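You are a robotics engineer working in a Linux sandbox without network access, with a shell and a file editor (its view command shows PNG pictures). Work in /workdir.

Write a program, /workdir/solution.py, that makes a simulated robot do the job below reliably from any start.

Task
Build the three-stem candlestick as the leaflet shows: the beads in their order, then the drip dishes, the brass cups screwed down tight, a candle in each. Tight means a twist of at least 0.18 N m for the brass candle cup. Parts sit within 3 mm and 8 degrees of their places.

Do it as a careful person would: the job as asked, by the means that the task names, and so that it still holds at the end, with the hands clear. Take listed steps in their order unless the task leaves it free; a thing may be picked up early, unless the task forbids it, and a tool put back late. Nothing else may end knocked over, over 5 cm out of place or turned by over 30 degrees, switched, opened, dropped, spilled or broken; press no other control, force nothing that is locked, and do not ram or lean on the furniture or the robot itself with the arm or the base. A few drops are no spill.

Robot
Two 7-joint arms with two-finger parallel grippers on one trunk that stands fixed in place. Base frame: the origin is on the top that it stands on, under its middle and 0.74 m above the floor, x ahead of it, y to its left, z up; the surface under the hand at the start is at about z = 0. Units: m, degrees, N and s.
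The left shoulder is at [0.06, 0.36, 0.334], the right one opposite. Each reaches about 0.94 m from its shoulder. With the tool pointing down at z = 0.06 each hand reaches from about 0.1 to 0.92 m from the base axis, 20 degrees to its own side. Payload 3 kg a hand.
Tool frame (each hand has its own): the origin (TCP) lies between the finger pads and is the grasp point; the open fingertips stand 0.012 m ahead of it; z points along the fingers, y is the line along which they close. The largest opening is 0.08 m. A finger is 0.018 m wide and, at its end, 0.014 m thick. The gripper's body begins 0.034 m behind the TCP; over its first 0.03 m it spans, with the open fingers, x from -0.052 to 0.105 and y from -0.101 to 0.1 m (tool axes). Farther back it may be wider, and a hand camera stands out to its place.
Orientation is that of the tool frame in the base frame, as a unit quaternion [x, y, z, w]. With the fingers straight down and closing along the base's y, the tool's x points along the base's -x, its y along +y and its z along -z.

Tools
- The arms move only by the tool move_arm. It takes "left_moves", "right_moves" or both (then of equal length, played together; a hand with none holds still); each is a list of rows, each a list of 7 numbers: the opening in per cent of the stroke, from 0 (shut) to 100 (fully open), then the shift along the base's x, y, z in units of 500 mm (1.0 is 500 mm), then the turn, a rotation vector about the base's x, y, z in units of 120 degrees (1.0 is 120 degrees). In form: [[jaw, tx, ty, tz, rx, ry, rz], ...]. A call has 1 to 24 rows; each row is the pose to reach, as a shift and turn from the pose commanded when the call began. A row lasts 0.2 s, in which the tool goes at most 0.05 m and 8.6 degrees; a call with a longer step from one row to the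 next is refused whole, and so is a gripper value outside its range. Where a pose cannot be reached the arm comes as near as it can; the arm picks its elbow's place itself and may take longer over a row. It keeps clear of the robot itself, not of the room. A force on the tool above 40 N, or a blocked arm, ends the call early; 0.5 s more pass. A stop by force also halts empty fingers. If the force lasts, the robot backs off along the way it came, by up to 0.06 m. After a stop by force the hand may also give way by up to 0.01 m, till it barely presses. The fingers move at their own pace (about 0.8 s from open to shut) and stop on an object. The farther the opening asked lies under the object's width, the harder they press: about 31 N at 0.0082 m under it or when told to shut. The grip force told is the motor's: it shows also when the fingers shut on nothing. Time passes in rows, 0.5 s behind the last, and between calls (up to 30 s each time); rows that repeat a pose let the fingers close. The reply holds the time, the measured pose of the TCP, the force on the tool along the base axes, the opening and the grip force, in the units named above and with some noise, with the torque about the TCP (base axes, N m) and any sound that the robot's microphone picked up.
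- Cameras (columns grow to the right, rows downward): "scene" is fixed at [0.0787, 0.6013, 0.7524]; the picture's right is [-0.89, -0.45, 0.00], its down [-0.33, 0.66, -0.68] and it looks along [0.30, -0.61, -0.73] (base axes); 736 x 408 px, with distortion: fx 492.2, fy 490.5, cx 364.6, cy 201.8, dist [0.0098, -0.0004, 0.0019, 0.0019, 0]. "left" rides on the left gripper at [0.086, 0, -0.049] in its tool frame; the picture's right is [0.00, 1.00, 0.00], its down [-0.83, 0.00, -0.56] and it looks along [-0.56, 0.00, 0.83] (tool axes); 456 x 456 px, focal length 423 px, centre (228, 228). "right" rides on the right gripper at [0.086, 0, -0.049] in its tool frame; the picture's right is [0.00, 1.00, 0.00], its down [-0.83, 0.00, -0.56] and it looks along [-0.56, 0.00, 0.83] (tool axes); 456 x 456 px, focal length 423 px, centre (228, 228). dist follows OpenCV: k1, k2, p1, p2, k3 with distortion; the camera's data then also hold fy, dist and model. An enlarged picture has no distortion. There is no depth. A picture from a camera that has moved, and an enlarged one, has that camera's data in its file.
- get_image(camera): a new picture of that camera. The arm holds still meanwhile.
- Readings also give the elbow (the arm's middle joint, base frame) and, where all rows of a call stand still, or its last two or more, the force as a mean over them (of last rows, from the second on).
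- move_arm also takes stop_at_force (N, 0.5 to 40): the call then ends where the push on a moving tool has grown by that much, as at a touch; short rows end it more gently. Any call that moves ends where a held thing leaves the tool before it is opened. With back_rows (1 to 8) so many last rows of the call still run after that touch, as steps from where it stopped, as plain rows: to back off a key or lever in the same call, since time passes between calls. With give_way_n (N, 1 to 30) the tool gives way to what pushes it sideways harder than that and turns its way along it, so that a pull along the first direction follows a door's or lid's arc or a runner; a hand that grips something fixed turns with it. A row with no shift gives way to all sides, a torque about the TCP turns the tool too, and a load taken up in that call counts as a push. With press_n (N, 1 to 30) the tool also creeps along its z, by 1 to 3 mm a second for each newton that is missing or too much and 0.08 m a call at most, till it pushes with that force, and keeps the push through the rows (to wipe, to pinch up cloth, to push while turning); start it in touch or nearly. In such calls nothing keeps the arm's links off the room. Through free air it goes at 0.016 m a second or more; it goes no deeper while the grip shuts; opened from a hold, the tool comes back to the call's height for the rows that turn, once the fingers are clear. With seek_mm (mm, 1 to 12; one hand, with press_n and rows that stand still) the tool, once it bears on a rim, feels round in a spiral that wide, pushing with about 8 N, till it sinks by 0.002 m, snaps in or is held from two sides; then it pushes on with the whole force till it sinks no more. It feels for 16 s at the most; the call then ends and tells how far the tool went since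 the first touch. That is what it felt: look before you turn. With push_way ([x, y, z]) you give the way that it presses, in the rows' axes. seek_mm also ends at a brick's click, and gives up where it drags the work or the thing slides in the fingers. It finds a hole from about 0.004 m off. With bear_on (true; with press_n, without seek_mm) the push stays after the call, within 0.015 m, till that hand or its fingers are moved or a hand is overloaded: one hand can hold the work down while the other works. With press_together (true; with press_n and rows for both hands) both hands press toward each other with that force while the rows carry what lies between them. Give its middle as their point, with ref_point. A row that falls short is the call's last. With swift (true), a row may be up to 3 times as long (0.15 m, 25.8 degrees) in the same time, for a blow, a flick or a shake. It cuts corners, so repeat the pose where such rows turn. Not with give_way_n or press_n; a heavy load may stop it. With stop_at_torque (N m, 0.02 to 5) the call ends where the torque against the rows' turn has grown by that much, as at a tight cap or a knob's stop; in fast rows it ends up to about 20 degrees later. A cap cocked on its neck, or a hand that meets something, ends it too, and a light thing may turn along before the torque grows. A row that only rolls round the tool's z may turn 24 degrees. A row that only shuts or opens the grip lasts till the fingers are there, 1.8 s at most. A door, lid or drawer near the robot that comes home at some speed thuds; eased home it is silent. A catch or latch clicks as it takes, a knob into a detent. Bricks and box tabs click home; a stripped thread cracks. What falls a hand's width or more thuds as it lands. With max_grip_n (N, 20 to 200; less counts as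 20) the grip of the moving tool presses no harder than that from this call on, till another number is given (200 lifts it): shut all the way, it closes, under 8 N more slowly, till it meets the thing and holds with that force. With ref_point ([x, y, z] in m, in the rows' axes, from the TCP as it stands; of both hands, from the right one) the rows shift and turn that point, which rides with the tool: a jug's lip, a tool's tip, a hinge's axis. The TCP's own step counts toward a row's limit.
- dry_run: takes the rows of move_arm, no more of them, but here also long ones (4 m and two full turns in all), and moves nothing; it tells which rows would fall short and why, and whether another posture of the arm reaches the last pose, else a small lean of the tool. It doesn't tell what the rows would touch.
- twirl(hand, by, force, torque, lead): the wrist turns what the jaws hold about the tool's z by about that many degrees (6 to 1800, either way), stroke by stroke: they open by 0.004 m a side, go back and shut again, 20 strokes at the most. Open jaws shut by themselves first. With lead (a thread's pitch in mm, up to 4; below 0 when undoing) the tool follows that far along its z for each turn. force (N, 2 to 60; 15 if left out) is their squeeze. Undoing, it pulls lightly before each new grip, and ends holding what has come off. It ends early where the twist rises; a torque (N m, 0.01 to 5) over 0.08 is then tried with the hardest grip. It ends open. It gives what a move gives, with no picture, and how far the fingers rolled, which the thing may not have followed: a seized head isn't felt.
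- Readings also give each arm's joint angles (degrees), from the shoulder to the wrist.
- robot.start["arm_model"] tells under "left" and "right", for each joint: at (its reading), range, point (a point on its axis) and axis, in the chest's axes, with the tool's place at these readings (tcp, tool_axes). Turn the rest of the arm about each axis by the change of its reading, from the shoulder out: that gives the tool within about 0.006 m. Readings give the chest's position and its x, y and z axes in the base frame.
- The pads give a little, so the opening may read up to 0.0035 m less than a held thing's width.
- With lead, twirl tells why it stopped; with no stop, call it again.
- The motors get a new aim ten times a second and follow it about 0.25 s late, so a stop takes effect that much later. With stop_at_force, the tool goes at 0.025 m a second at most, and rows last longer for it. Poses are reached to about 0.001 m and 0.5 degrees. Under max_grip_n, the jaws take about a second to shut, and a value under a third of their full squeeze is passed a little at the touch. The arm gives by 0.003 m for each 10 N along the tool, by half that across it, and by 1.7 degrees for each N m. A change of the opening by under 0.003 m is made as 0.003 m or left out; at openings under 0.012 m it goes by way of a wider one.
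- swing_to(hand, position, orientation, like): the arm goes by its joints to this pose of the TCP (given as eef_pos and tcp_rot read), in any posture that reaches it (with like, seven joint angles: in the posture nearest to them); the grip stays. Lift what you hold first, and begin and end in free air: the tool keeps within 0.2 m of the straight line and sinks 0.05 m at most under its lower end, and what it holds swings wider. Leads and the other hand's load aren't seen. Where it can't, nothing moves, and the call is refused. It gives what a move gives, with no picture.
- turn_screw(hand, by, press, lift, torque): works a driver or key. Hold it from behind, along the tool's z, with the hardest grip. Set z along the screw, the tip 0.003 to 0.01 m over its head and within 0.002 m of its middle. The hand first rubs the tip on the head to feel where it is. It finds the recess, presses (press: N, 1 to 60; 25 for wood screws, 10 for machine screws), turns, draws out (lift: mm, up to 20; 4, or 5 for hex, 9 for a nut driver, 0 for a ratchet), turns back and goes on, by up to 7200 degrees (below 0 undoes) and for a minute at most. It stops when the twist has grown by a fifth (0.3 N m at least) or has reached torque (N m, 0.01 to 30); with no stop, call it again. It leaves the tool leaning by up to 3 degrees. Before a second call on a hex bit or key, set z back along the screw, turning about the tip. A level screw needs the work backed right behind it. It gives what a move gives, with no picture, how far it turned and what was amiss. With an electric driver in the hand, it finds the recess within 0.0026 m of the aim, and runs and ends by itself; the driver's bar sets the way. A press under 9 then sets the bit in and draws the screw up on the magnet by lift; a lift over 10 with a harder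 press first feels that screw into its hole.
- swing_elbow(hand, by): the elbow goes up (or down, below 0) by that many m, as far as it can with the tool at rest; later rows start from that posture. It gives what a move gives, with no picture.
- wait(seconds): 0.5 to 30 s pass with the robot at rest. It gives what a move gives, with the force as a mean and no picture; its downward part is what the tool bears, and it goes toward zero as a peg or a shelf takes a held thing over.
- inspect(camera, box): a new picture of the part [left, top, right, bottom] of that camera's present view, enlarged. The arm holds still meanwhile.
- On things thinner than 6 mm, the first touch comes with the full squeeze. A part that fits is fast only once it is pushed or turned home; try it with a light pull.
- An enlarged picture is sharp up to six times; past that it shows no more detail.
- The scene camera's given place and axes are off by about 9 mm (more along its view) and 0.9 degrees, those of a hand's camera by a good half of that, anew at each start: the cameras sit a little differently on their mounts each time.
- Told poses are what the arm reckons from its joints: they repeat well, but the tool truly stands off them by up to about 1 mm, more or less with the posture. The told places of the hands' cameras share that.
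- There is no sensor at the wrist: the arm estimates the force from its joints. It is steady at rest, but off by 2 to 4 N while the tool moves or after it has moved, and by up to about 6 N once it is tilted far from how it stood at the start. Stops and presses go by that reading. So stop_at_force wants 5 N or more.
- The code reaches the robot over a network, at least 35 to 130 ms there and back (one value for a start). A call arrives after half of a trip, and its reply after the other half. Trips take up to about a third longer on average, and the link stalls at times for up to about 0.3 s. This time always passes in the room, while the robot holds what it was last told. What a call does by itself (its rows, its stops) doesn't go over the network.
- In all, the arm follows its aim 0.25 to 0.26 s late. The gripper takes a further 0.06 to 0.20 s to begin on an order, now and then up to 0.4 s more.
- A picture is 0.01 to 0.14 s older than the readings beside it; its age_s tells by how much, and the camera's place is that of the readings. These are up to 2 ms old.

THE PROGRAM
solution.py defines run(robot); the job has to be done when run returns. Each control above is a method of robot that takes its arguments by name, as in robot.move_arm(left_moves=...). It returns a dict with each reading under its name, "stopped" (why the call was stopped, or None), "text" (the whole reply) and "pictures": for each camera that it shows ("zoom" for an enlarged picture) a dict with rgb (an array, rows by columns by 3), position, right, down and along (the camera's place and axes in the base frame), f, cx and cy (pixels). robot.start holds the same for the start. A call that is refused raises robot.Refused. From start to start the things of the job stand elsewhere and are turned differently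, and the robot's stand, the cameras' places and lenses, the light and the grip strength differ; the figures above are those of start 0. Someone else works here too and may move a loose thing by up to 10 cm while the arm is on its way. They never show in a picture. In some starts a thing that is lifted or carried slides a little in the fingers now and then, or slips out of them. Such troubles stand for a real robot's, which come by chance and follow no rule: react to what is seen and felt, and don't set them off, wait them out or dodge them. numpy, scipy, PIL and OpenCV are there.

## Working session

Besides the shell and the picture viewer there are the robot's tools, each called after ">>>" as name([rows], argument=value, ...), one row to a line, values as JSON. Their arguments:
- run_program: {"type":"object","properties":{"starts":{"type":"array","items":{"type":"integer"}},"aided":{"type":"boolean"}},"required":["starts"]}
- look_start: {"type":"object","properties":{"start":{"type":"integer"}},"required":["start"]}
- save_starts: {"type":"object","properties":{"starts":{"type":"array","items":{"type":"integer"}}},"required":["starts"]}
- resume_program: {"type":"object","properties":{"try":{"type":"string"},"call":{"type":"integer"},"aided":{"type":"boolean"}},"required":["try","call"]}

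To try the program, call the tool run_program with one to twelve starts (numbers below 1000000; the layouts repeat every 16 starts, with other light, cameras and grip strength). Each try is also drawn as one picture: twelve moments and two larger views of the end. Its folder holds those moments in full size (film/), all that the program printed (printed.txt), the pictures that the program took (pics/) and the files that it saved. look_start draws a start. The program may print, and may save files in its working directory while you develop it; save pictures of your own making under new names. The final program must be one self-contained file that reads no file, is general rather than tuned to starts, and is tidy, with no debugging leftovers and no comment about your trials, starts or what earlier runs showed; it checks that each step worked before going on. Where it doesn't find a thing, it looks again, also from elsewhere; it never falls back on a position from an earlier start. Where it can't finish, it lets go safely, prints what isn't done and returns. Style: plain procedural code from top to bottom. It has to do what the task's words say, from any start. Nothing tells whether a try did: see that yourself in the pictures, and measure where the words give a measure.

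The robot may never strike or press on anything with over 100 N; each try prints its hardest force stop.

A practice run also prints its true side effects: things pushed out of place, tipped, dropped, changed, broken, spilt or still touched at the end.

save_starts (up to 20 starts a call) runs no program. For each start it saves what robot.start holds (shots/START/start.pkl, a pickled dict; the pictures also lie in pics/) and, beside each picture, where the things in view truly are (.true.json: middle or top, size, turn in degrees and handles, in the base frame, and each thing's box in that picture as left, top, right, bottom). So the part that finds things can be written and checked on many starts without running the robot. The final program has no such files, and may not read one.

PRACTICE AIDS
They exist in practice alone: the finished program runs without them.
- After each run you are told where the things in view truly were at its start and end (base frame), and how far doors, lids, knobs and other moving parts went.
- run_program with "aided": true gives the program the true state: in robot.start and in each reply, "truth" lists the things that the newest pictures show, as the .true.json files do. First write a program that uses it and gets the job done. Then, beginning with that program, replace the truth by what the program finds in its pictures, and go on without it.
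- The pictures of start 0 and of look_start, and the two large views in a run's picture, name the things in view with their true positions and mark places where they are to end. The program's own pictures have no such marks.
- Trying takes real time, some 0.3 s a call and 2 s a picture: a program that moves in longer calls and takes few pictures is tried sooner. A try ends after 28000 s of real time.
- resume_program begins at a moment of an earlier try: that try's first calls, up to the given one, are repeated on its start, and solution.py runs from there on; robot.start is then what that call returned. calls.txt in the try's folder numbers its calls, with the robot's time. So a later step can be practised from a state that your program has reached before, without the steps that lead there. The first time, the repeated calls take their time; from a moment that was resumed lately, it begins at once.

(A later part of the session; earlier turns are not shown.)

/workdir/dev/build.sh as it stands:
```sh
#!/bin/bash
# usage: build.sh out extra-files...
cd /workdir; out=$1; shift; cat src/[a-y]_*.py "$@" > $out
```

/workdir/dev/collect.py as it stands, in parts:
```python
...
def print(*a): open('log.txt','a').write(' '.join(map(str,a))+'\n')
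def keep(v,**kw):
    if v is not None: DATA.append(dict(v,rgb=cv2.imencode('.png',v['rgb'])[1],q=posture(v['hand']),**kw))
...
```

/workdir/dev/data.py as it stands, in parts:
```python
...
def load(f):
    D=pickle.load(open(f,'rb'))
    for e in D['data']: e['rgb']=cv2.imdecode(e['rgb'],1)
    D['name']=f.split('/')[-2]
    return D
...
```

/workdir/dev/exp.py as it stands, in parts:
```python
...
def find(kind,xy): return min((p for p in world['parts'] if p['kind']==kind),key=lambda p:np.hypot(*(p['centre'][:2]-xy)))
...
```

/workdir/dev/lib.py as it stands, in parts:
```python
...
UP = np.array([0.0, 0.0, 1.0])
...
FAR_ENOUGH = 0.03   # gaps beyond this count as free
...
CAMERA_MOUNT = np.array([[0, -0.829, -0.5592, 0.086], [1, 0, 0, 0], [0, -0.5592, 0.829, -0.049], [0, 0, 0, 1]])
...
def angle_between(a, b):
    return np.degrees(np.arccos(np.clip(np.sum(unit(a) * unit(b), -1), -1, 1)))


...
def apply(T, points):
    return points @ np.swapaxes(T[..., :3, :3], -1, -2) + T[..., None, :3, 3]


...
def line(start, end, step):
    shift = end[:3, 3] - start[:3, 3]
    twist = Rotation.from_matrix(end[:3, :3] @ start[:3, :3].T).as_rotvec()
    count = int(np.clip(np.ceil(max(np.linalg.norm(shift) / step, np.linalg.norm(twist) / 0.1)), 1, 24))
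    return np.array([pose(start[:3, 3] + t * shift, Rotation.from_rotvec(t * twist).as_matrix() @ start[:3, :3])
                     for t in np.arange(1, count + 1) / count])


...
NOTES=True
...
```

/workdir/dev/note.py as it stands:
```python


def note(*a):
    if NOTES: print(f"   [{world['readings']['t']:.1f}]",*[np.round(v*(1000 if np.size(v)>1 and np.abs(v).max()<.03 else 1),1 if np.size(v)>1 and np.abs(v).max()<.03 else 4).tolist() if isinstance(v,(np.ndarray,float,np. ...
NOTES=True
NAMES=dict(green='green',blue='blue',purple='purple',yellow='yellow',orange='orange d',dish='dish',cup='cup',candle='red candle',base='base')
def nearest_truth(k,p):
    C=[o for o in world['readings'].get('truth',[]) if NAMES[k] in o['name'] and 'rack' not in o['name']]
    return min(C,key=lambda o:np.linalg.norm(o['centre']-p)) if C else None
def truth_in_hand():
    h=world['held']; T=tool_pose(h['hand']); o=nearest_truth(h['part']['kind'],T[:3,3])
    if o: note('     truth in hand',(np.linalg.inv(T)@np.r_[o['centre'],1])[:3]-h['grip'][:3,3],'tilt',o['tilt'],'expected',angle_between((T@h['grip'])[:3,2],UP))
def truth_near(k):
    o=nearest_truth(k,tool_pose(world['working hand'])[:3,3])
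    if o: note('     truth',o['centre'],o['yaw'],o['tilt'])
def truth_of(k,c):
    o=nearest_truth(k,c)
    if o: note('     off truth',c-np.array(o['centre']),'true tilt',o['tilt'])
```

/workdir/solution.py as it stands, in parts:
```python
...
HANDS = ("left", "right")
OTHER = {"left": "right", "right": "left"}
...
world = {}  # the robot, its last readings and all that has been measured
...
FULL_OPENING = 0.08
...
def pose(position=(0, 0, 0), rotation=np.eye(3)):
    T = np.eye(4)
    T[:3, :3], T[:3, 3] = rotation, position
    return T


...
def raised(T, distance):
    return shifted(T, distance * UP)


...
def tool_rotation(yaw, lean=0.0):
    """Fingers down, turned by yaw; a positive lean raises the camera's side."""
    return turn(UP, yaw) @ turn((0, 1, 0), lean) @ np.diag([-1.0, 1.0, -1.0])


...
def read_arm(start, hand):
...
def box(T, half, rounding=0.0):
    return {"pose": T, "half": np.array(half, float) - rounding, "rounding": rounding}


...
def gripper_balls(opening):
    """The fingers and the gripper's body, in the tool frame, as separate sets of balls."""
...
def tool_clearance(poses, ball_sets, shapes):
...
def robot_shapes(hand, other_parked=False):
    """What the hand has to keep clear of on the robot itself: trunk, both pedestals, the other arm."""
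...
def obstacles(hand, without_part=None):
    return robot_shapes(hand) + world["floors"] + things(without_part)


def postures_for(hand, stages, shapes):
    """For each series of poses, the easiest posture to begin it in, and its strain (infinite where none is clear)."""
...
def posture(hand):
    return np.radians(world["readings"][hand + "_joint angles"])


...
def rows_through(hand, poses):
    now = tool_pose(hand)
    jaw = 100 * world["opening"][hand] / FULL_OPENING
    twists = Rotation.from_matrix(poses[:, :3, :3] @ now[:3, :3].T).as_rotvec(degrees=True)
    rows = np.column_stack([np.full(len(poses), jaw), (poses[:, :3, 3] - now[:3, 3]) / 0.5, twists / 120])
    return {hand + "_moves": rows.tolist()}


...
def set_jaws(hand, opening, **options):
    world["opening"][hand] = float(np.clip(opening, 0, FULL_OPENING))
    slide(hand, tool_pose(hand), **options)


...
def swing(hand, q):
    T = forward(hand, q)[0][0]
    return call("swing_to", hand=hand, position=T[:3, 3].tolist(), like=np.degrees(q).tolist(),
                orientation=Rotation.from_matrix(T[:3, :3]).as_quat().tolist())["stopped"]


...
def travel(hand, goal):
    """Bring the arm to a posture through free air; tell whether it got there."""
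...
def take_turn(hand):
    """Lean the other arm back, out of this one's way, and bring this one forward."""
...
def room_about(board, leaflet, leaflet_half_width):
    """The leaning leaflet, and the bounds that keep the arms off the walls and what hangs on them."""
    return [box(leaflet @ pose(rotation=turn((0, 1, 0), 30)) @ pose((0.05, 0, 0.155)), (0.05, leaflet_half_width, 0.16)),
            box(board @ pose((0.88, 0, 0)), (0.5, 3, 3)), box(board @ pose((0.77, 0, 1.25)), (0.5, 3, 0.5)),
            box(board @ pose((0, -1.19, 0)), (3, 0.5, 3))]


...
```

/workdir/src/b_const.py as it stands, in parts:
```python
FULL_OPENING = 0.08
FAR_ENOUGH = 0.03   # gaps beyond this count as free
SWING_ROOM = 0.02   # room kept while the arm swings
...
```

```bash
cd /workdir && cat > dev/p2.py <<'E'
def run(robot):
    import pickle,re,time
    world.update({"robot": robot, "readings": robot.start, "held": None, "stand": None, "parts": [], "stacks": [[], [], []],
                  "floors": [box(pose((0, 0, -0.5)), (3, 3, 0.5))], "rack": [],
                  "arms": {hand: read_arm(robot.start, hand) for hand in HANDS}, "working hand": "left",
                  "opening": dict.fromkeys(HANDS, FULL_OPENING), "mount error": dict.fromkeys(HANDS, np.eye(4))})
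    world["room"] = room_about(pose((0.35, 0, 0)), pose((0.5, 0, 0)), 0.3) + [box(pose((0.4, 0, 0)), (0.1, 0.35, 0.14))]
    rng=np.random.default_rng(int(robot.start['right_eef_pos'][1]*1e4)%1000); out=[]
    for h in HANDS:
        take_turn(h); set_jaws(h,.04)
        RS=robot_shapes(h); B=gripper_balls(.04)
        for centre,n in (((.06,.36),45),((.06,-.36),20),((0,0),15)):
            done=0; t0=time.time()
            while done<n and time.time()-t0<150:
                a=rng.uniform(-2.0,2.0) if centre[1] else rng.uniform(-1.4,1.4)
                if centre[1]>0: a=rng.uniform(-2.0,.7)
                if centre[1]<0: a=rng.uniform(-.3,1.8)
                d=np.array([np.cos(a),np.sin(a),0])
                R=tool_rotation(rng.uniform(0,360),rng.choice([0,0,rng.uniform(-35,55)]))
                z=rng.uniform(.012,.03) if rng.random()<.7 else rng.uniform(.03,.2)
                P=np.array([pose(np.array([*centre,z])+d*r,R) for r in np.arange(.36,.05,-.003)])
                if tool_clearance(P[:1],B,world['floors'])[0]<0: continue
                g=tool_clearance(P,B[:3],RS)
                i=np.argmax(g<.045)
                if i==0 or i+23>len(P): continue
                P=P[i:i+23]; H=raised(P[0],.06)
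                if tool_clearance(np.array([H,P[0]]),B,obstacles(h)).min()<.015: continue
                q,c=postures_for(h,[H[None],P[:1],P[8:9]],obstacles(h))
                if not c[0]<3: continue
                try:
                    if not travel(h,q[0]): continue
                except Setback as e: print(e); continue
                if np.abs(posture(h)-q[0]).max()>.6:
                    try: swing(h,q[0])
                    except robot.Refused as e: print('refused',e)
                r=robot.dry_run(**rows_through(h,np.concatenate([H[None],P])))
                out.append(dict(hand=h,P=P,text=r['text'],q=posture(h),other=posture(OTHER[h]),centre=centre)); done+=1
                print(h,centre,r['text'][r['text'].find('('):][:110],flush=True)
                pickle.dump(out,open('keep.pkl','wb'))
E
dev/build.sh solution.py dev/note.py dev/p2.py; sed -i 's/^FAR_ENOUGH = 0.03 /FAR_ENOUGH = 0.05 /' solution.py
```

```text
(no output)
```

>>> run_program(starts=[0,1], aided=true)

```text
start 0: the program ran to its end; ended at 1084 s after 413 calls; force stops 0; side effects: none; picture: runs/036_start0/film.png
truly, at the start (base frame, m): green barrel bead middle [0.434, 0.318, 0.029], turned -92.0 degrees; blue round bead middle [0.467, 0.07, 0.028], turned 14.0 degrees; drip dish middle [0.275, 0.049, 0.02], turned 88.0 degrees; purple spindle bead middle [0.361, 0.172, 0.028], turned 43.0 degrees; yellow drum bead middle [0.367, -0.29, 0.027], turned -1.0 degrees; orange disc bead middle [0.368, 0.26, 0.023], turned -157.0 degrees; drip dish middle [0.196, 0.159, 0.012], turned -102.0 degrees; green barrel bead middle [0.472, -0.106, 0.029], turned -157.0 degrees; blue round bead middle [0.489, 0.162, 0.028], turned 164.0 degrees;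 drip dish middle [0.246, -0.119, 0.02], turned -80.0 degrees; red candle middle [0.28, -0.175, 0.053], turned -90.0 degrees; red candle middle [0.28, -0.225, 0.053], turned -90.0 degrees; red candle middle [0.28, -0.275, 0.053], turned -90.0 degrees; brass candle cup middle [0.293, 0.155, 0.026], turned 0.0 degrees; brass candle cup middle [0.278, 0.204, 0.026], turned -4.0 degrees; brass candle cup middle [0.189, 0.288, 0.014], turned 58.0 degrees
truly, at the end (base frame, m): green barrel bead middle [0.434, 0.318, 0.029], turned -92.0 degrees; blue round bead middle [0.467, 0.07, 0.028], turned 14.0 degrees; drip dish middle [0.275, 0.049, 0.02], turned 88.0 degrees; purple spindle bead middle [0.361, 0.172, 0.028], turned 43.0 degrees; yellow drum bead middle [0.367, -0.29, 0.027], turned -1.0 degrees; orange disc bead middle [0.368, 0.26, 0.023], turned -157.0 degrees; drip dish middle [0.196, 0.159, 0.012], turned -102.0 degrees; green barrel bead middle [0.472, -0.106, 0.029], turned -157.0 degrees; blue round bead middle [0.489, 0.162, 0.028], turned 164.0 degrees; drip dish middle [0.246, -0.119, 0.02], turned -80.0 degrees; red candle middle [0.28, -0.175, 0.053], turned -90.0 degrees; brass candle cup middle [0.293, 0.155, 0.026], turned 0.0 degrees; brass candle cup middle [0.278, 0.204, 0.026], turned -4.0 degrees; brass candle cup middle [0.189, 0.288, 0.014], turned 58.0 degrees; candlestick board middle [0.355, 0.0, 0.014], turned -90.0 degrees; candlestick base middle [0.385, 0.0, 0.076], turned -90.0 degrees
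ure reaches the la
right (0.06, 0.36) (row 10: the arm would meet the robot's body; short by 0.003 m and 0.0 degrees; no clear posture reaches the l
right (0.06, 0.36) (row 9: the arm would meet the robot's body; short by 0.004 m and 0.0 degrees; no clear posture reaches the la
right (0.06, 0.36) (row 22: the arm would meet the other arm; short by 0.003 m and 0.0 degrees; no clear posture reaches the last
right (0.06, 0.36) (row 10: the arm would meet the robot's body; short by 0.005 m and 0.0 degrees; no clear posture reaches the l
right (0.06, 0.36) h
right (0.06, 0.36) h
right (0.06, 0.36) (row 24: the arm would meet the other arm; short by 0.005 m and 0.0 degrees; no clear posture reaches the last
right (0.06, 0.36) (row 21: the arm would meet the other arm; short by 0.005 m and 0.0 degrees; no clear posture reaches the last
right (0.06, 0.36) h
right (0.06, 0.36) (row 11: the arm would meet the robot's body; short by 0.006 m and 0.0 degrees; no clear posture reaches the l
right (0.06, 0.36) (row 23: the arm would meet the other arm; short by 0.003 m and 0.0 degrees; no clear posture reaches the last
right (0.06, 0.36) h
right (0.06, 0.36) h
right (0.06, 0.36) h
right (0.06, 0.36) (row 22: the arm would meet the other arm; short by 0.004 m and 0.0 degrees; no clear posture reaches the last
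right (0.06, 0.36) h
right (0.06, 0.36) (row 22: the arm would meet the other arm; short by 0.004 m and 0.0 degrees; no clear posture reaches the last
right (0.06, 0.36) h
right (0.06, 0.36) (row 14: the arm would meet the robot's body; short by 0.006 m and 0.0 degrees; no clear posture reaches the l
right (0.06, -0.36) h
right (0.06, -0.36) h
right (0.06, -0.36) h
right (0.06, -0.36) h
right (0.06, -0.36) h
right (0.06, -0.36) h
right (0.06, -0.36) h
right (0.06, -0.36) h
right (0.06, -0.36) h
right (0.06, -0.36) h
right (0.06, -0.36) h
right (0.06, -0.36) h
right (0.06, -0.36) h
right (0.06, -0.36) (row 21: the arm would meet the robot's body; short by 0.003 m and 0.0 degrees; no clear posture reaches the l
right (0.06, -0.36) h
right (0.06, -0.36) h
right (0.06, -0.36) h
right (0.06, -0.36) (row 18: the arm would meet the robot's body; short by 0.004 m and 0.0 degrees; no clear posture reaches the l
right (0.06, -0.36) h
right (0.06, -0.36) h
right (0, 0) h
right (0, 0) h
right (0, 0) h
right (0, 0) h
right (0, 0) h
right (0, 0) h
right (0, 0) h
right (0, 0) h
right (0, 0) h
right (0, 0) h
right (0, 0) h
right (0, 0) h
right (0, 0) h
right (0, 0) h
right (0, 0) h

start 1: the program ran to its end; ended at 1044 s after 367 calls; force stops 0; side effects: none; picture: runs/036_start1/film.png
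truly, at the start (base frame, m): green barrel bead middle [0.438, 0.246, 0.029], turned 26.0 degrees; blue round bead middle [0.483, -0.094, 0.028], turned -102.0 degrees; drip dish middle [0.222, 0.067, 0.02], turned -174.0 degrees; purple spindle bead middle [0.392, 0.132, 0.028], turned -95.0 degrees; yellow drum bead middle [0.352, -0.355, 0.027], turned 81.0 degrees; orange disc bead middle [0.375, 0.22, 0.023], turned -90.0 degrees; drip dish middle [0.27, -0.05, 0.02], turned -90.0 degrees; green barrel bead middle [0.376, -0.243, 0.029], turned 7.0 degrees; blue round bead middle [0.485, 0.054, 0.028], turned -79.0 degrees; drip dish middle [0.217, -0.157, 0.02], turned 162.0 degrees; red candle middle [0.28, -0.225, 0.053], turned -90.0 degrees; red candle middle [0.28, -0.275, 0.053], turned -90.0 degrees; red candle middle [0.28, -0.325, 0.053], turned -90.0 degrees; brass candle cup middle [0.171, 0.13, 0.014], turned 68.0 degrees; brass candle cup middle [0.281, 0.195, 0.026], turned -138.0 degrees; brass candle cup middle [0.23, 0.202, 0.026], turned 178.0 degrees
truly, at the end (base frame, m): green barrel bead middle [0.438, 0.246, 0.029], turned 26.0 degrees; blue round bead middle [0.483, -0.094, 0.028], turned -102.0 degrees; drip dish middle [0.222, 0.067, 0.02], turned -174.0 degrees; purple spindle bead middle [0.392, 0.132, 0.028], turned -95.0 degrees; yellow drum bead middle [0.352, -0.355, 0.027], turned 81.0 degrees; orange disc bead middle [0.375, 0.22, 0.023], turned -90.0 degrees; drip dish middle [0.27, -0.05, 0.02], turned -90.0 degrees; green barrel bead middle [0.376, -0.243, 0.029], turned 7.0 degrees; blue round bead middle [0.485, 0.054, 0.028], turned -79.0 degrees; drip dish middle [0.217, -0.157, 0.02], turned 162.0 degrees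; red candle middle [0.28, -0.225, 0.053], turned -90.0 degrees; red candle middle [0.28, -0.275, 0.053], turned -90.0 degrees; brass candle cup middle [0.171, 0.13, 0.014], turned 68.0 degrees; brass candle cup middle [0.281, 0.195, 0.026], turned -138.0 degrees; brass candle cup middle [0.23, 0.202, 0.026], turned 178.0 degrees; candlestick board middle [0.355, -0.05, 0.014], turned -90.0 degrees
t the robot's body; short by 0.003 m and 0.0 degrees; no clear posture reaches the l
right (0.06, 0.36) h
right (0.06, 0.36) (row 18: the arm would meet the other arm; short by 0.005 m and 0.0 degrees; no clear posture reaches the last
right (0.06, 0.36) h
right (0.06, 0.36) h
right (0.06, 0.36) h
right (0.06, 0.36) (row 24: the arm would meet the other arm; short by 0.006 m and 0.0 degrees; no clear posture reaches the last
right (0.06, 0.36) h
right (0.06, 0.36) h
right (0.06, 0.36) (row 10: the arm would meet the robot's body; short by 0.005 m and 0.0 degrees; no clear posture reaches the l
right (0.06, 0.36) h
right (0.06, 0.36) h
right (0.06, 0.36) (row 24: the arm would meet the other arm; short by 0.005 m and 0.0 degrees; no clear posture reaches the last
right (0.06, 0.36) h
right (0.06, 0.36) h
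right (0.06, 0.36) h
right (0.06, 0.36) h
right (0.06, 0.36) h
right (0.06, 0.36) (row 24: the arm would meet the other arm; short by 0.005 m and 0.0 degrees; no clear posture reaches the last
right (0.06, 0.36) (row 10: the arm would meet the robot's body; short by 0.004 m and 0.0 degrees; no clear posture reaches the l
right (0.06, -0.36) (row 20: the arm would meet the robot's body; short by 0.006 m and 0.0 degrees; no clear posture reaches the l
right (0.06, -0.36) (row 24: joint 4 at its end (1 is at the shoulder); short by 0.005 m and 0.0 degrees; another posture of the a
right (0.06, -0.36) h
right (0.06, -0.36) (row 17: the arm would meet the robot's body; short by 0.005 m and 0.0 degrees; no clear posture reaches the l
right (0.06, -0.36) h
right (0.06, -0.36) (row 22: the arm would meet the robot's body; short by 0.005 m and 0.0 degrees; no clear posture reaches the l
right (0.06, -0.36) h
right (0.06, -0.36) (row 15: the arm would meet the robot's body; short by 0.004 m and 0.0 degrees; no clear posture reaches the l
right (0.06, -0.36) (row 22: the arm would meet the robot's body; short by 0.005 m and 0.0 degrees; no clear posture reaches the l
right (0.06, -0.36) h
right (0.06, -0.36) h
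right (0.06, -0.36) h
right (0.06, -0.36) h
right (0.06, -0.36) (row 20: the arm would meet the robot's body; short by 0.004 m and 0.0 degrees; no clear posture reaches the l
right (0.06, -0.36) h
right (0.06, -0.36) h
right (0.06, -0.36) h
right (0, 0) h
right (0, 0) h
right (0, 0) h
right (0, 0) h
right (0, 0) h
right (0, 0) h
right (0, 0) h
right (0, 0) h
right (0, 0) h
right (0, 0) h
right (0, 0) h
right (0, 0) h
right (0, 0) h
right (0, 0) h
right (0, 0) h
```

```bash
cd /workdir && cat > dev/t15.py <<'E'
import pickle,re,numpy as np
exec(open('dev/lib.py').read()); NOTES=False; FAR_ENOUGH=.1
np.set_printoptions(precision=3,suppress=True,linewidth=200)
S=pickle.load(open('shots/0/start.pkl','rb'))
world.update({'readings':dict(S),'arms':{h:read_arm(S,h) for h in HANDS}})
D=sum([pickle.load(open(f'runs/036_start{i}/keep.pkl','rb')) for i in (0,1)],[])
B=gripper_balls(.04)
rows=[]
for d in D:
    m=re.search(r'\(row (\d+): ([^;]*);',d['text']); h=d['hand']
    world['readings'][OTHER[h]+'_joint angles']=np.degrees(d['other'])
    RS=robot_shapes(h)
    d['why']=m and m.group(2); d['i']=int(m.group(1))-2 if m else 22
    T=d['P'][max(d['i'],0)]
    g=[tool_clearance(T[None],[b],RS)[0] for b in B]
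    cam=(T@CAMERA_MOUNT)[:3,3]
    rows.append((str(d['why'])[19:30],h,d['centre'],d['i'],T[:3,3],round(angle_between(T[:3,2],-UP)),np.array(g),cam))
if __name__=='__main__':
  for r in sorted(rows,key=lambda r:r[:3]):
    if r[0]: print(*r)
  for h in HANDS:
    for c in ((.06,.36),(.06,-.36),(0,0)):
        G=np.array([r[6] for r in rows if r[1]==h and r[2]==c and not r[0]]); print(h,c,len(G),len(G) and G.min(0))
E
python3 dev/t15.py
```

```text
(1 is at th left (0.06, 0.36) 15 [0.153 0.431 0.074] 46 [0.021 0.045 0.    0.063] [0.13  0.423 0.17 ]
(1 is at th right (0.06, -0.36) 22 [ 0.142 -0.103  0.109] 16 [0.086 0.086 0.039 0.078] [ 0.093 -0.054  0.18 ]
the other a left (0.06, -0.36) 7 [ 0.214 -0.383  0.174] 0 [0.062 0.048 0.022 0.017] [ 0.29  -0.424  0.223]
the other a left (0.06, -0.36) 21 [ 0.178 -0.294  0.185] 0 [ 0.02  -0.009  0.008 -0.02 ] [ 0.259 -0.323  0.234]
the other a left (0.06, -0.36) 19 [ 0.178 -0.338  0.173] 0 [ 0.034  0.021 -0.012 -0.019] [ 0.264 -0.335  0.222]
the other a left (0.06, -0.36) 21 [ 0.15  -0.255  0.171] 0 [ 0.022 -0.01   0.009 -0.033] [ 0.236 -0.257  0.22 ]
the other a left (0.06, -0.36) 22 [ 0.173 -0.275  0.117] 0 [ 0.023 -0.014  0.022 -0.02 ] [ 0.255 -0.302  0.166]
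the other a left (0.06, -0.36) 8 [ 0.21  -0.355  0.135] 0 [0.045 0.025 0.019 0.011] [ 0.282 -0.402  0.184]
the other a left (0.06, -0.36) 21 [ 0.216 -0.348  0.189] 0 [ 0.034 -0.016  0.045 -0.021] [ 0.259 -0.422  0.238]
the other a left (0.06, -0.36) 19 [ 0.23  -0.398  0.197] 31 [ 0.045 -0.012  0.046 -0.033] [ 0.248 -0.442  0.283]
the other a left (0.06, -0.36) 18 [ 0.162 -0.296  0.154] 0 [ 0.017  0.002 -0.011 -0.034] [ 0.248 -0.299  0.203]
the other a left (0.06, -0.36) 22 [ 0.205 -0.324  0.192] 0 [ 0.029 -0.019  0.039 -0.039] [ 0.185 -0.407  0.241]
the other a left (0.06, -0.36) 21 [ 0.155 -0.193  0.197] 1 [ 0.059  0.004  0.05  -0.037] [ 0.078 -0.158  0.247]
the other a left (0.06, -0.36) 17 [ 0.186 -0.35   0.191] 0 [ 0.039  0.026 -0.007 -0.014] [ 0.271 -0.36   0.24 ]
the other a left (0.06, -0.36) 20 [ 0.174 -0.332  0.182] 0 [ 0.022  0.009 -0.017 -0.031] [ 0.242 -0.279  0.231]
the other a left (0.06, -0.36) 15 [ 0.16  -0.218  0.163] 0 [ 0.071  0.047  0.002 -0.005] [ 0.153 -0.303  0.212]
the other a left (0.06, -0.36) -1 [ 0.244 -0.416  0.029] 0 [0.079 0.043 0.044 0.04 ] [ 0.167 -0.457  0.078]
the other a left (0.06, -0.36) 6 [ 0.242 -0.41   0.123] 0 [0.081 0.054 0.027 0.048] [ 0.162 -0.442  0.172]
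the other a left (0.06, -0.36) 19 [ 0.191 -0.327  0.165] 0 [ 0.024 -0.     0.009 -0.009] [ 0.266 -0.369  0.214]
the other a left (0.06, -0.36) 20 [ 0.129 -0.307  0.17 ] 33 [-0.011  0.003 -0.017  0.016] [ 0.226 -0.287  0.165]
the other a left (0.06, -0.36) 22 [ 0.215 -0.377  0.177] 25 [ 0.033 -0.024  0.059 -0.023] [ 0.227 -0.278  0.184]
the other a right (0.06, 0.36) 20 [0.207 0.3   0.19 ] 0 [ 0.037 -0.014  0.038 -0.02 ] [0.144 0.241 0.239]
the other a right (0.06, 0.36) 22 [0.162 0.325 0.195] 0 [ 0.025  0.01  -0.023 -0.032] [0.243 0.296 0.244]
the other a right (0.06, 0.36) 21 [0.161 0.371 0.185] 50 [ 0.009  0.035 -0.013  0.054] [0.143 0.373 0.282]
the other a right (0.06, 0.36) 22 [0.18  0.261 0.153] 18 [ 0.031 -0.021  0.033 -0.036] [0.244 0.28  0.227]
the other a right (0.06, 0.36) 21 [0.195 0.353 0.181] 26 [ 0.027  0.015 -0.011  0.025] [0.158 0.394 0.263]
the other a right (0.06, 0.36) 22 [0.174 0.334 0.171] 33 [ 0.017  0.029 -0.02   0.042] [0.138 0.363 0.259]
the other a right (0.06, 0.36) 19 [0.17  0.271 0.182] 0 [ 0.027 -0.005  0.018 -0.014] [0.254 0.286 0.231]
the other a right (0.06, 0.36) 21 [0.197 0.292 0.192] 0 [ 0.033 -0.014  0.023 -0.021] [0.126 0.244 0.241]
the other a right (0.06, 0.36) 16 [0.234 0.365 0.196] 0 [ 0.051 -0.006  0.061 -0.02 ] [0.24  0.28  0.245]
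the other a right (0.06, 0.36) 21 [0.21  0.308 0.181] 26 [ 0.037 -0.02   0.062 -0.015] [0.249 0.399 0.187]
the other a right (0.06, 0.36) 21 [0.204 0.286 0.185] 0 [ 0.038 -0.019  0.056 -0.025] [0.151 0.219 0.234]
the other a right (0.06, 0.36) 20 [0.18  0.293 0.121] 0 [ 0.024 -0.005  0.015 -0.011] [0.262 0.32  0.17 ]
the other a right (0.06, 0.36) 22 [0.211 0.311 0.169] 16 [ 0.034 -0.019  0.042 -0.031] [0.138 0.248 0.193]
the other a right (0.06, 0.36) 19 [0.227 0.343 0.176] 4 [ 0.044 -0.014  0.074 -0.018] [0.198 0.259 0.219]
the other a right (0.06, 0.36) 21 [0.225 0.358 0.187] 27 [ 0.039 -0.018  0.061 -0.025] [0.237 0.41  0.27 ]
the other a right (0.06, 0.36) 20 [0.152 0.23  0.126] 0 [ 0.037 -0.015  0.05  -0.015] [0.236 0.248 0.175]
the other a right (0.06, 0.36) 20 [0.159 0.228 0.124] 0 [ 0.041 -0.015  0.069 -0.021] [0.231 0.275 0.173]
the other a right (0.06, 0.36) 18 [0.165 0.24  0.198] 0 [ 0.039 -0.006  0.006 -0.019] [0.249 0.256 0.247]
the other a right (0.06, 0.36) 21 [0.144 0.236 0.108] 0 [ 0.045  0.026 -0.009 -0.029] [0.064 0.267 0.157]
the other a right (0.06, 0.36) 16 [0.252 0.311 0.188] 11 [ 0.1    0.082 -0.005  0.028] [0.167 0.35  0.22 ]
the other a right (0.06, 0.36) 22 [0.224 0.31  0.171] 0 [ 0.082  0.069 -0.021  0.029] [0.148 0.352 0.22 ]
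the other a right (0.06, 0.36) 22 [0.193 0.441 0.149] 54 [ 0.035 -0.02   0.045 -0.005] [0.188 0.45  0.247]
the other a right (0.06, 0.36) 22 [0.145 0.233 0.182] 31 [ 0.042  0.014 -0.018  0.03 ] [0.097 0.234 0.268]
the robot's left (0.06, -0.36) 9 [ 0.191 -0.211  0.03 ] 0 [0.074 0.018 0.096 0.017] [ 0.112 -0.176  0.079]
the robot's left (0.06, -0.36) 8 [ 0.145 -0.178  0.029] 0 [0.077 0.019 0.1   0.016] [ 0.228 -0.2    0.078]
the robot's left (0.06, -0.36) 8 [ 0.18  -0.199  0.028] 0 [0.077 0.019 0.078 0.016] [ 0.121 -0.135  0.077]
the robot's left (0.06, -0.36) 8 [ 0.175 -0.207  0.03 ] 0 [0.07  0.019 0.077 0.019] [ 0.091 -0.191  0.079]
the robot's left (0.06, -0.36) 8 [ 0.156 -0.183  0.04 ] 0 [0.077 0.021 0.099 0.02 ] [ 0.216 -0.245  0.089]
the robot's left (0.06, -0.36) 8 [ 0.147 -0.179  0.051] 11 [0.075 0.019 0.083 0.012] [ 0.098 -0.122  0.116]
the robot's left (0.06, -0.36) 11 [ 0.149 -0.207  0.085] 0 [ 0.07   0.046  0.015 -0.006] [ 0.157 -0.293  0.134]
the robot's left (0.06, -0.36) 8 [ 0.146 -0.188  0.029] 0 [0.071 0.021 0.076 0.016] [ 0.231 -0.184  0.078]
the robot's left (0.06, 0.36) 15 [0.21  0.39  0.113] 54 [0.04  0.006 0.053 0.03 ] [0.208 0.379 0.211]
the robot's left (0.06, 0.36) 16 [0.168 0.397 0.139] 45 [ 0.021  0.044 -0.003  0.062] [0.143 0.393 0.235]
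the robot's left (0.06, 0.36) 19 [0.156 0.365 0.188] 54 [-0.012  0.008 -0.008  0.028] [0.148 0.372 0.286]
the robot's left (0.06, 0.36) 16 [0.154 0.407 0.184] 52 [-0.002  0.017 -0.003  0.037] [0.139 0.411 0.282]
the robot's left (0.06, 0.36) 17 [0.144 0.412 0.177] 53 [-0.006  0.018 -0.008  0.038] [0.139 0.401 0.275]
the robot's left (0.06, 0.36) 16 [0.161 0.43  0.193] 39 [ 0.032  0.051 -0.003  0.067] [0.135 0.406 0.285]
the robot's left (0.06, 0.36) 17 [0.168 0.356 0.176] 48 [ 0.01   0.035 -0.006  0.054] [0.148 0.349 0.272]
the robot's left (0.06, 0.36) 19 [0.135 0.177 0.11 ] 26 [0.089 0.061 0.048 0.023] [0.093 0.087 0.116]
the robot's left (0.06, 0.36) 19 [0.148 0.405 0.176] 48 [ 0.01   0.033 -0.013  0.051] [0.128 0.395 0.272]
the robot's left (0.06, 0.36) 9 [0.159 0.434 0.057] 55 [0.017 0.037 0.019 0.057] [0.156 0.425 0.156]
the robot's left (0.06, 0.36) 11 [0.242 0.471 0.03 ] 11 [0.1   0.1   0.01  0.036] [0.162 0.422 0.062]
the robot's left (0.06, 0.36) 15 [0.115 0.237 0.153] 51 [0.023 0.011 0.03  0.033] [0.099 0.239 0.251]
the robot's left (0.06, 0.36) 16 [0.16  0.38  0.175] 53 [-0.004  0.018 -0.005  0.038] [0.151 0.37  0.273]
the robot's right (0.06, -0.36) 19 [ 0.116 -0.282  0.195] 55 [-0.012  0.009 -0.008  0.025] [ 0.117 -0.291  0.293]
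the robot's right (0.06, -0.36) 16 [ 0.149 -0.311  0.176] 53 [-0.005  0.017 -0.004  0.037] [ 0.138 -0.309  0.274]
the robot's right (0.06, -0.36) 18 [ 0.158 -0.323  0.195] 46 [ 0.015  0.037 -0.01   0.055] [ 0.134 -0.33   0.291]
the robot's right (0.06, -0.36) 15 [ 0.154 -0.259  0.149] 54 [0.025 0.009 0.036 0.032] [ 0.143 -0.256  0.247]
the robot's right (0.06, -0.36) 20 [ 0.169 -0.31   0.179] 54 [0.007 0.001 0.018 0.023] [ 0.161 -0.304  0.278]
the robot's right (0.06, -0.36) 13 [ 0.143 -0.277  0.157] 49 [0.021 0.046 0.005 0.065] [ 0.126 -0.286  0.254]
the robot's right (0.06, -0.36) 20 [ 0.151 -0.34   0.174] 50 [ 0.001  0.027 -0.016  0.047] [ 0.134 -0.346  0.271]
the robot's right (0.06, -0.36) 18 [ 0.132 -0.287  0.168] 48 [ 0.009  0.034 -0.01   0.053] [ 0.115 -0.299  0.265]
the robot's right (0.06, 0.36) 16 [0.133 0.261 0.114] 40 [ 0.026  0.045 -0.004  0.061] [0.104 0.281 0.207]
the robot's right (0.06, 0.36) 8 [0.171 0.193 0.053] 0 [0.077 0.02  0.1   0.018] [0.23  0.256 0.102]
the robot's right (0.06, 0.36) 7 [0.164 0.248 0.051] 0 [0.068 0.055 0.022 0.005] [0.217 0.18  0.1  ]
the robot's right (0.06, 0.36) 8 [0.15  0.204 0.069] 0 [0.063 0.023 0.058 0.014] [0.235 0.192 0.118]
the robot's right (0.06, 0.36) 7 [0.161 0.245 0.031] 0 [0.066 0.054 0.021 0.009] [0.209 0.174 0.08 ]
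the robot's right (0.06, 0.36) 8 [0.147 0.234 0.106] 0 [ 0.065  0.052  0.02  -0.007] [0.181 0.155 0.155]
the robot's right (0.06, 0.36) 9 [0.182 0.212 0.034] 0 [0.07  0.017 0.081 0.017] [0.099 0.189 0.083]
the robot's right (0.06, 0.36) 12 [0.116 0.257 0.117] 51 [0.022 0.049 0.008 0.068] [0.112 0.273 0.215]
the robot's right (0.06, 0.36) 9 [0.16  0.192 0.041] 0 [0.072 0.017 0.072 0.017] [0.107 0.125 0.09 ]
the robot's right (0.06, 0.36) 13 [0.143 0.228 0.127] 54 [0.043 0.009 0.034 0.033] [0.132 0.226 0.226]
the robot's right (0.06, 0.36) 9 [0.157 0.205 0.03 ] 0 [0.064 0.018 0.064 0.011] [0.122 0.127 0.079]
the robot's right (0.06, 0.36) 12 [0.198 0.254 0.117] 0 [0.055 0.01  0.056 0.009] [0.279 0.283 0.166]
the robot's right (0.06, 0.36) 8 [0.193 0.214 0.081] 0 [0.075 0.02  0.091 0.02 ] [0.113 0.183 0.13 ]
the robot's right (0.06, 0.36) 8 [0.177 0.196 0.051] 0 [0.077 0.021 0.098 0.02 ] [0.095 0.17  0.1  ]
the robot's right (0.06, 0.36) 8 [0.146 0.178 0.03 ] 0 [0.077 0.021 0.098 0.014] [0.226 0.209 0.079]
the robot's right (0.06, 0.36) 9 [0.154 0.189 0.029] 0 [0.072 0.019 0.084 0.018] [0.239 0.198 0.078]
the robot's right (0.06, 0.36) 10 [0.111 0.206 0.07 ] 18 [0.052 0.018 0.048 0.026] [0.202 0.174 0.09 ]
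the robot's right (0.06, 0.36) 8 [0.193 0.209 0.05 ] 0 [0.077 0.02  0.1   0.017] [0.119 0.166 0.099]
the robot's right (0.06, 0.36) 8 [0.144 0.177 0.058] 0 [0.077 0.02  0.1   0.016] [0.214 0.227 0.107]
left (0.06, 0.36) 24 [0.033 0.012 0.004 0.012]
left (0.06, -0.36) 13 [-0.006 -0.023 -0.023 -0.04 ]
left (0, 0) 30 [-0.002 -0.023 -0.024 -0.041]
right (0.06, 0.36) 35 [ 0.001 -0.023 -0.023 -0.03 ]
right (0.06, -0.36) 28 [0.039 0.017 0.031 0.007]
right (0, 0) 30 [-0.005 -0.024 -0.023 -0.048]
```

```bash
cd /workdir && cat > dev/t16.py <<'E'
exec(open('dev/t15.py').read().replace("if __name__=='__main__':","if 0:"))
for d,r in zip(D,rows):
    if not d['why'] and d['centre'][1] and r[4][2]<.11: print(*r,d['text'][:40])
img=np.full((900,1800,3),255,np.uint8)
for d,r in zip(D,rows):
    if not d['centre'][1] or r[4][2]>.11 or d['i']<0: continue
    own=(d['hand']=='left')==(d['centre'][1]>0)
    if own: continue
    T=d['P'][d['i']]; 
    ox=450 if d['centre'][1]>0 else 1350
    def px(p): return (int(ox-(p[1]-d['centre'][1])*1800),int(550-(p[0]-.06)*1800))
    col=(0,0,255) if d['why'] else (0,160,0)
    cv2.line(img,px(apply(T,np.array([[0,-.1,-.05]]))[0]),px(apply(T,np.array([[0,.1,-.05]]))[0]),col,1)
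    cv2.line(img,px(apply(T,np.array([[0,0,-.05]]))[0]),px(apply(T,np.array([[.1,0,-.06]]))[0]),col,1)
    cv2.putText(img,'%d'%(T[2,3]*1000),px(T[:3,3]),0,.4,col)
    cv2.circle(img,px((.06,d['centre'][1])),int(.075*1800),(0,0,0))
cv2.imwrite('view/keep.png',img)
E
python3 dev/t16.py
```

```text
 left (0.06, 0.36) 22 [0.142 0.084 0.066] 0 [0.033 0.02  0.075 0.019] [0.205 0.026 0.115] every row is in reach
 left (0.06, 0.36) 22 [0.189 0.116 0.035] 0 [0.1   0.09  0.05  0.097] [0.103 0.106 0.084] every row is in reach
 left (0.06, 0.36) 22 [0.191 0.12  0.031] 0 [0.1   0.09  0.055 0.095] [0.105 0.114 0.079] every row is in reach
 right (0.06, 0.36) 22 [0.192 0.111 0.033] 0 [0.098 0.083 0.056 0.09 ] [0.106 0.113 0.082] every row is in reach
 right (0.06, 0.36) 22 [0.138 0.181 0.028] 0 [0.075 0.027 0.078 0.027] [0.223 0.169 0.077] every row is in reach
 right (0.06, -0.36) 22 [ 0.182 -0.116  0.045] 0 [0.09  0.072 0.071 0.085] [ 0.097 -0.123  0.094] every row is in reach
 right (0.06, -0.36) 22 [ 0.145 -0.082  0.093] 17 [0.046 0.017 0.086 0.007] [ 0.2   -0.042  0.164] every row is in reach
 right (0.06, -0.36) 22 [ 0.129 -0.083  0.063] 0 [0.039 0.052 0.054 0.058] [ 0.214 -0.097  0.112] every row is in reach
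 right (0.06, -0.36) 22 [ 0.12  -0.213  0.067] 33 [0.054 0.055 0.053 0.068] [ 0.202 -0.158  0.062] every row is in reach
 right (0.06, -0.36) 22 [ 0.172 -0.094  0.053] 0 [0.09  0.085 0.038 0.098] [ 0.094 -0.057  0.102] every row is in reach
 right (0.06, -0.36) 22 [ 0.193 -0.108  0.029] 0 [0.1   0.1   0.031 0.099] [ 0.112 -0.078  0.078] every row is in reach
 right (0.06, -0.36) 22 [ 0.13 -0.13  0.08] 23 [0.064 0.054 0.1   0.065] [ 0.074 -0.152  0.159] every row is in reach
 right (0.06, -0.36) 22 [ 0.175 -0.096  0.044] 25 [0.06  0.035 0.051 0.041] [ 0.23  -0.083  0.125] every row is in reach
 left (0.06, 0.36) 22 [0.141 0.103 0.064] 0 [0.072 0.074 0.061 0.08 ] [0.197 0.168 0.113] every row is in reach
 left (0.06, 0.36) 22 [0.188 0.102 0.04 ] 0 [0.093 0.077 0.055 0.088] [0.102 0.108 0.089] every row is in reach
 left (0.06, 0.36) 22 [0.152 0.178 0.093] 30 [0.093 0.059 0.045 0.021] [0.108 0.089 0.093] every row is in reach
 left (0.06, 0.36) 22 [0.163 0.12  0.062] 0 [0.097 0.08  0.045 0.077] [0.093 0.07  0.111] every row is in reach
 left (0.06, 0.36) 22 [0.166 0.112 0.069] 0 [0.095 0.089 0.043 0.084] [0.093 0.067 0.118] every row is in reach
 left (0.06, 0.36) 22 [0.134 0.079 0.101] 0 [0.045 0.013 0.084 0.013] [0.2   0.024 0.15 ] every row is in reach
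 left (0.06, 0.36) 22 [0.175 0.126 0.048] 0 [0.1   0.081 0.045 0.074] [0.097 0.088 0.097] every row is in reach
 right (0.06, -0.36) 22 [ 0.135 -0.129  0.091] 9 [0.068 0.042 0.1   0.043] [ 0.212 -0.077  0.126] every row is in reach
 right (0.06, -0.36) 22 [ 0.123 -0.185  0.048] 24 [0.072 0.037 0.076 0.05 ] [ 0.218 -0.159  0.058] every row is in reach
 right (0.06, -0.36) 22 [ 0.117 -0.118  0.103] 49 [0.06  0.031 0.086 0.049] [ 0.101 -0.129  0.201] every row is in reach
 right (0.06, -0.36) 22 [ 0.137 -0.117  0.051] 0 [0.053 0.039 0.07  0.061] [ 0.222 -0.109  0.1  ] every row is in reach
```

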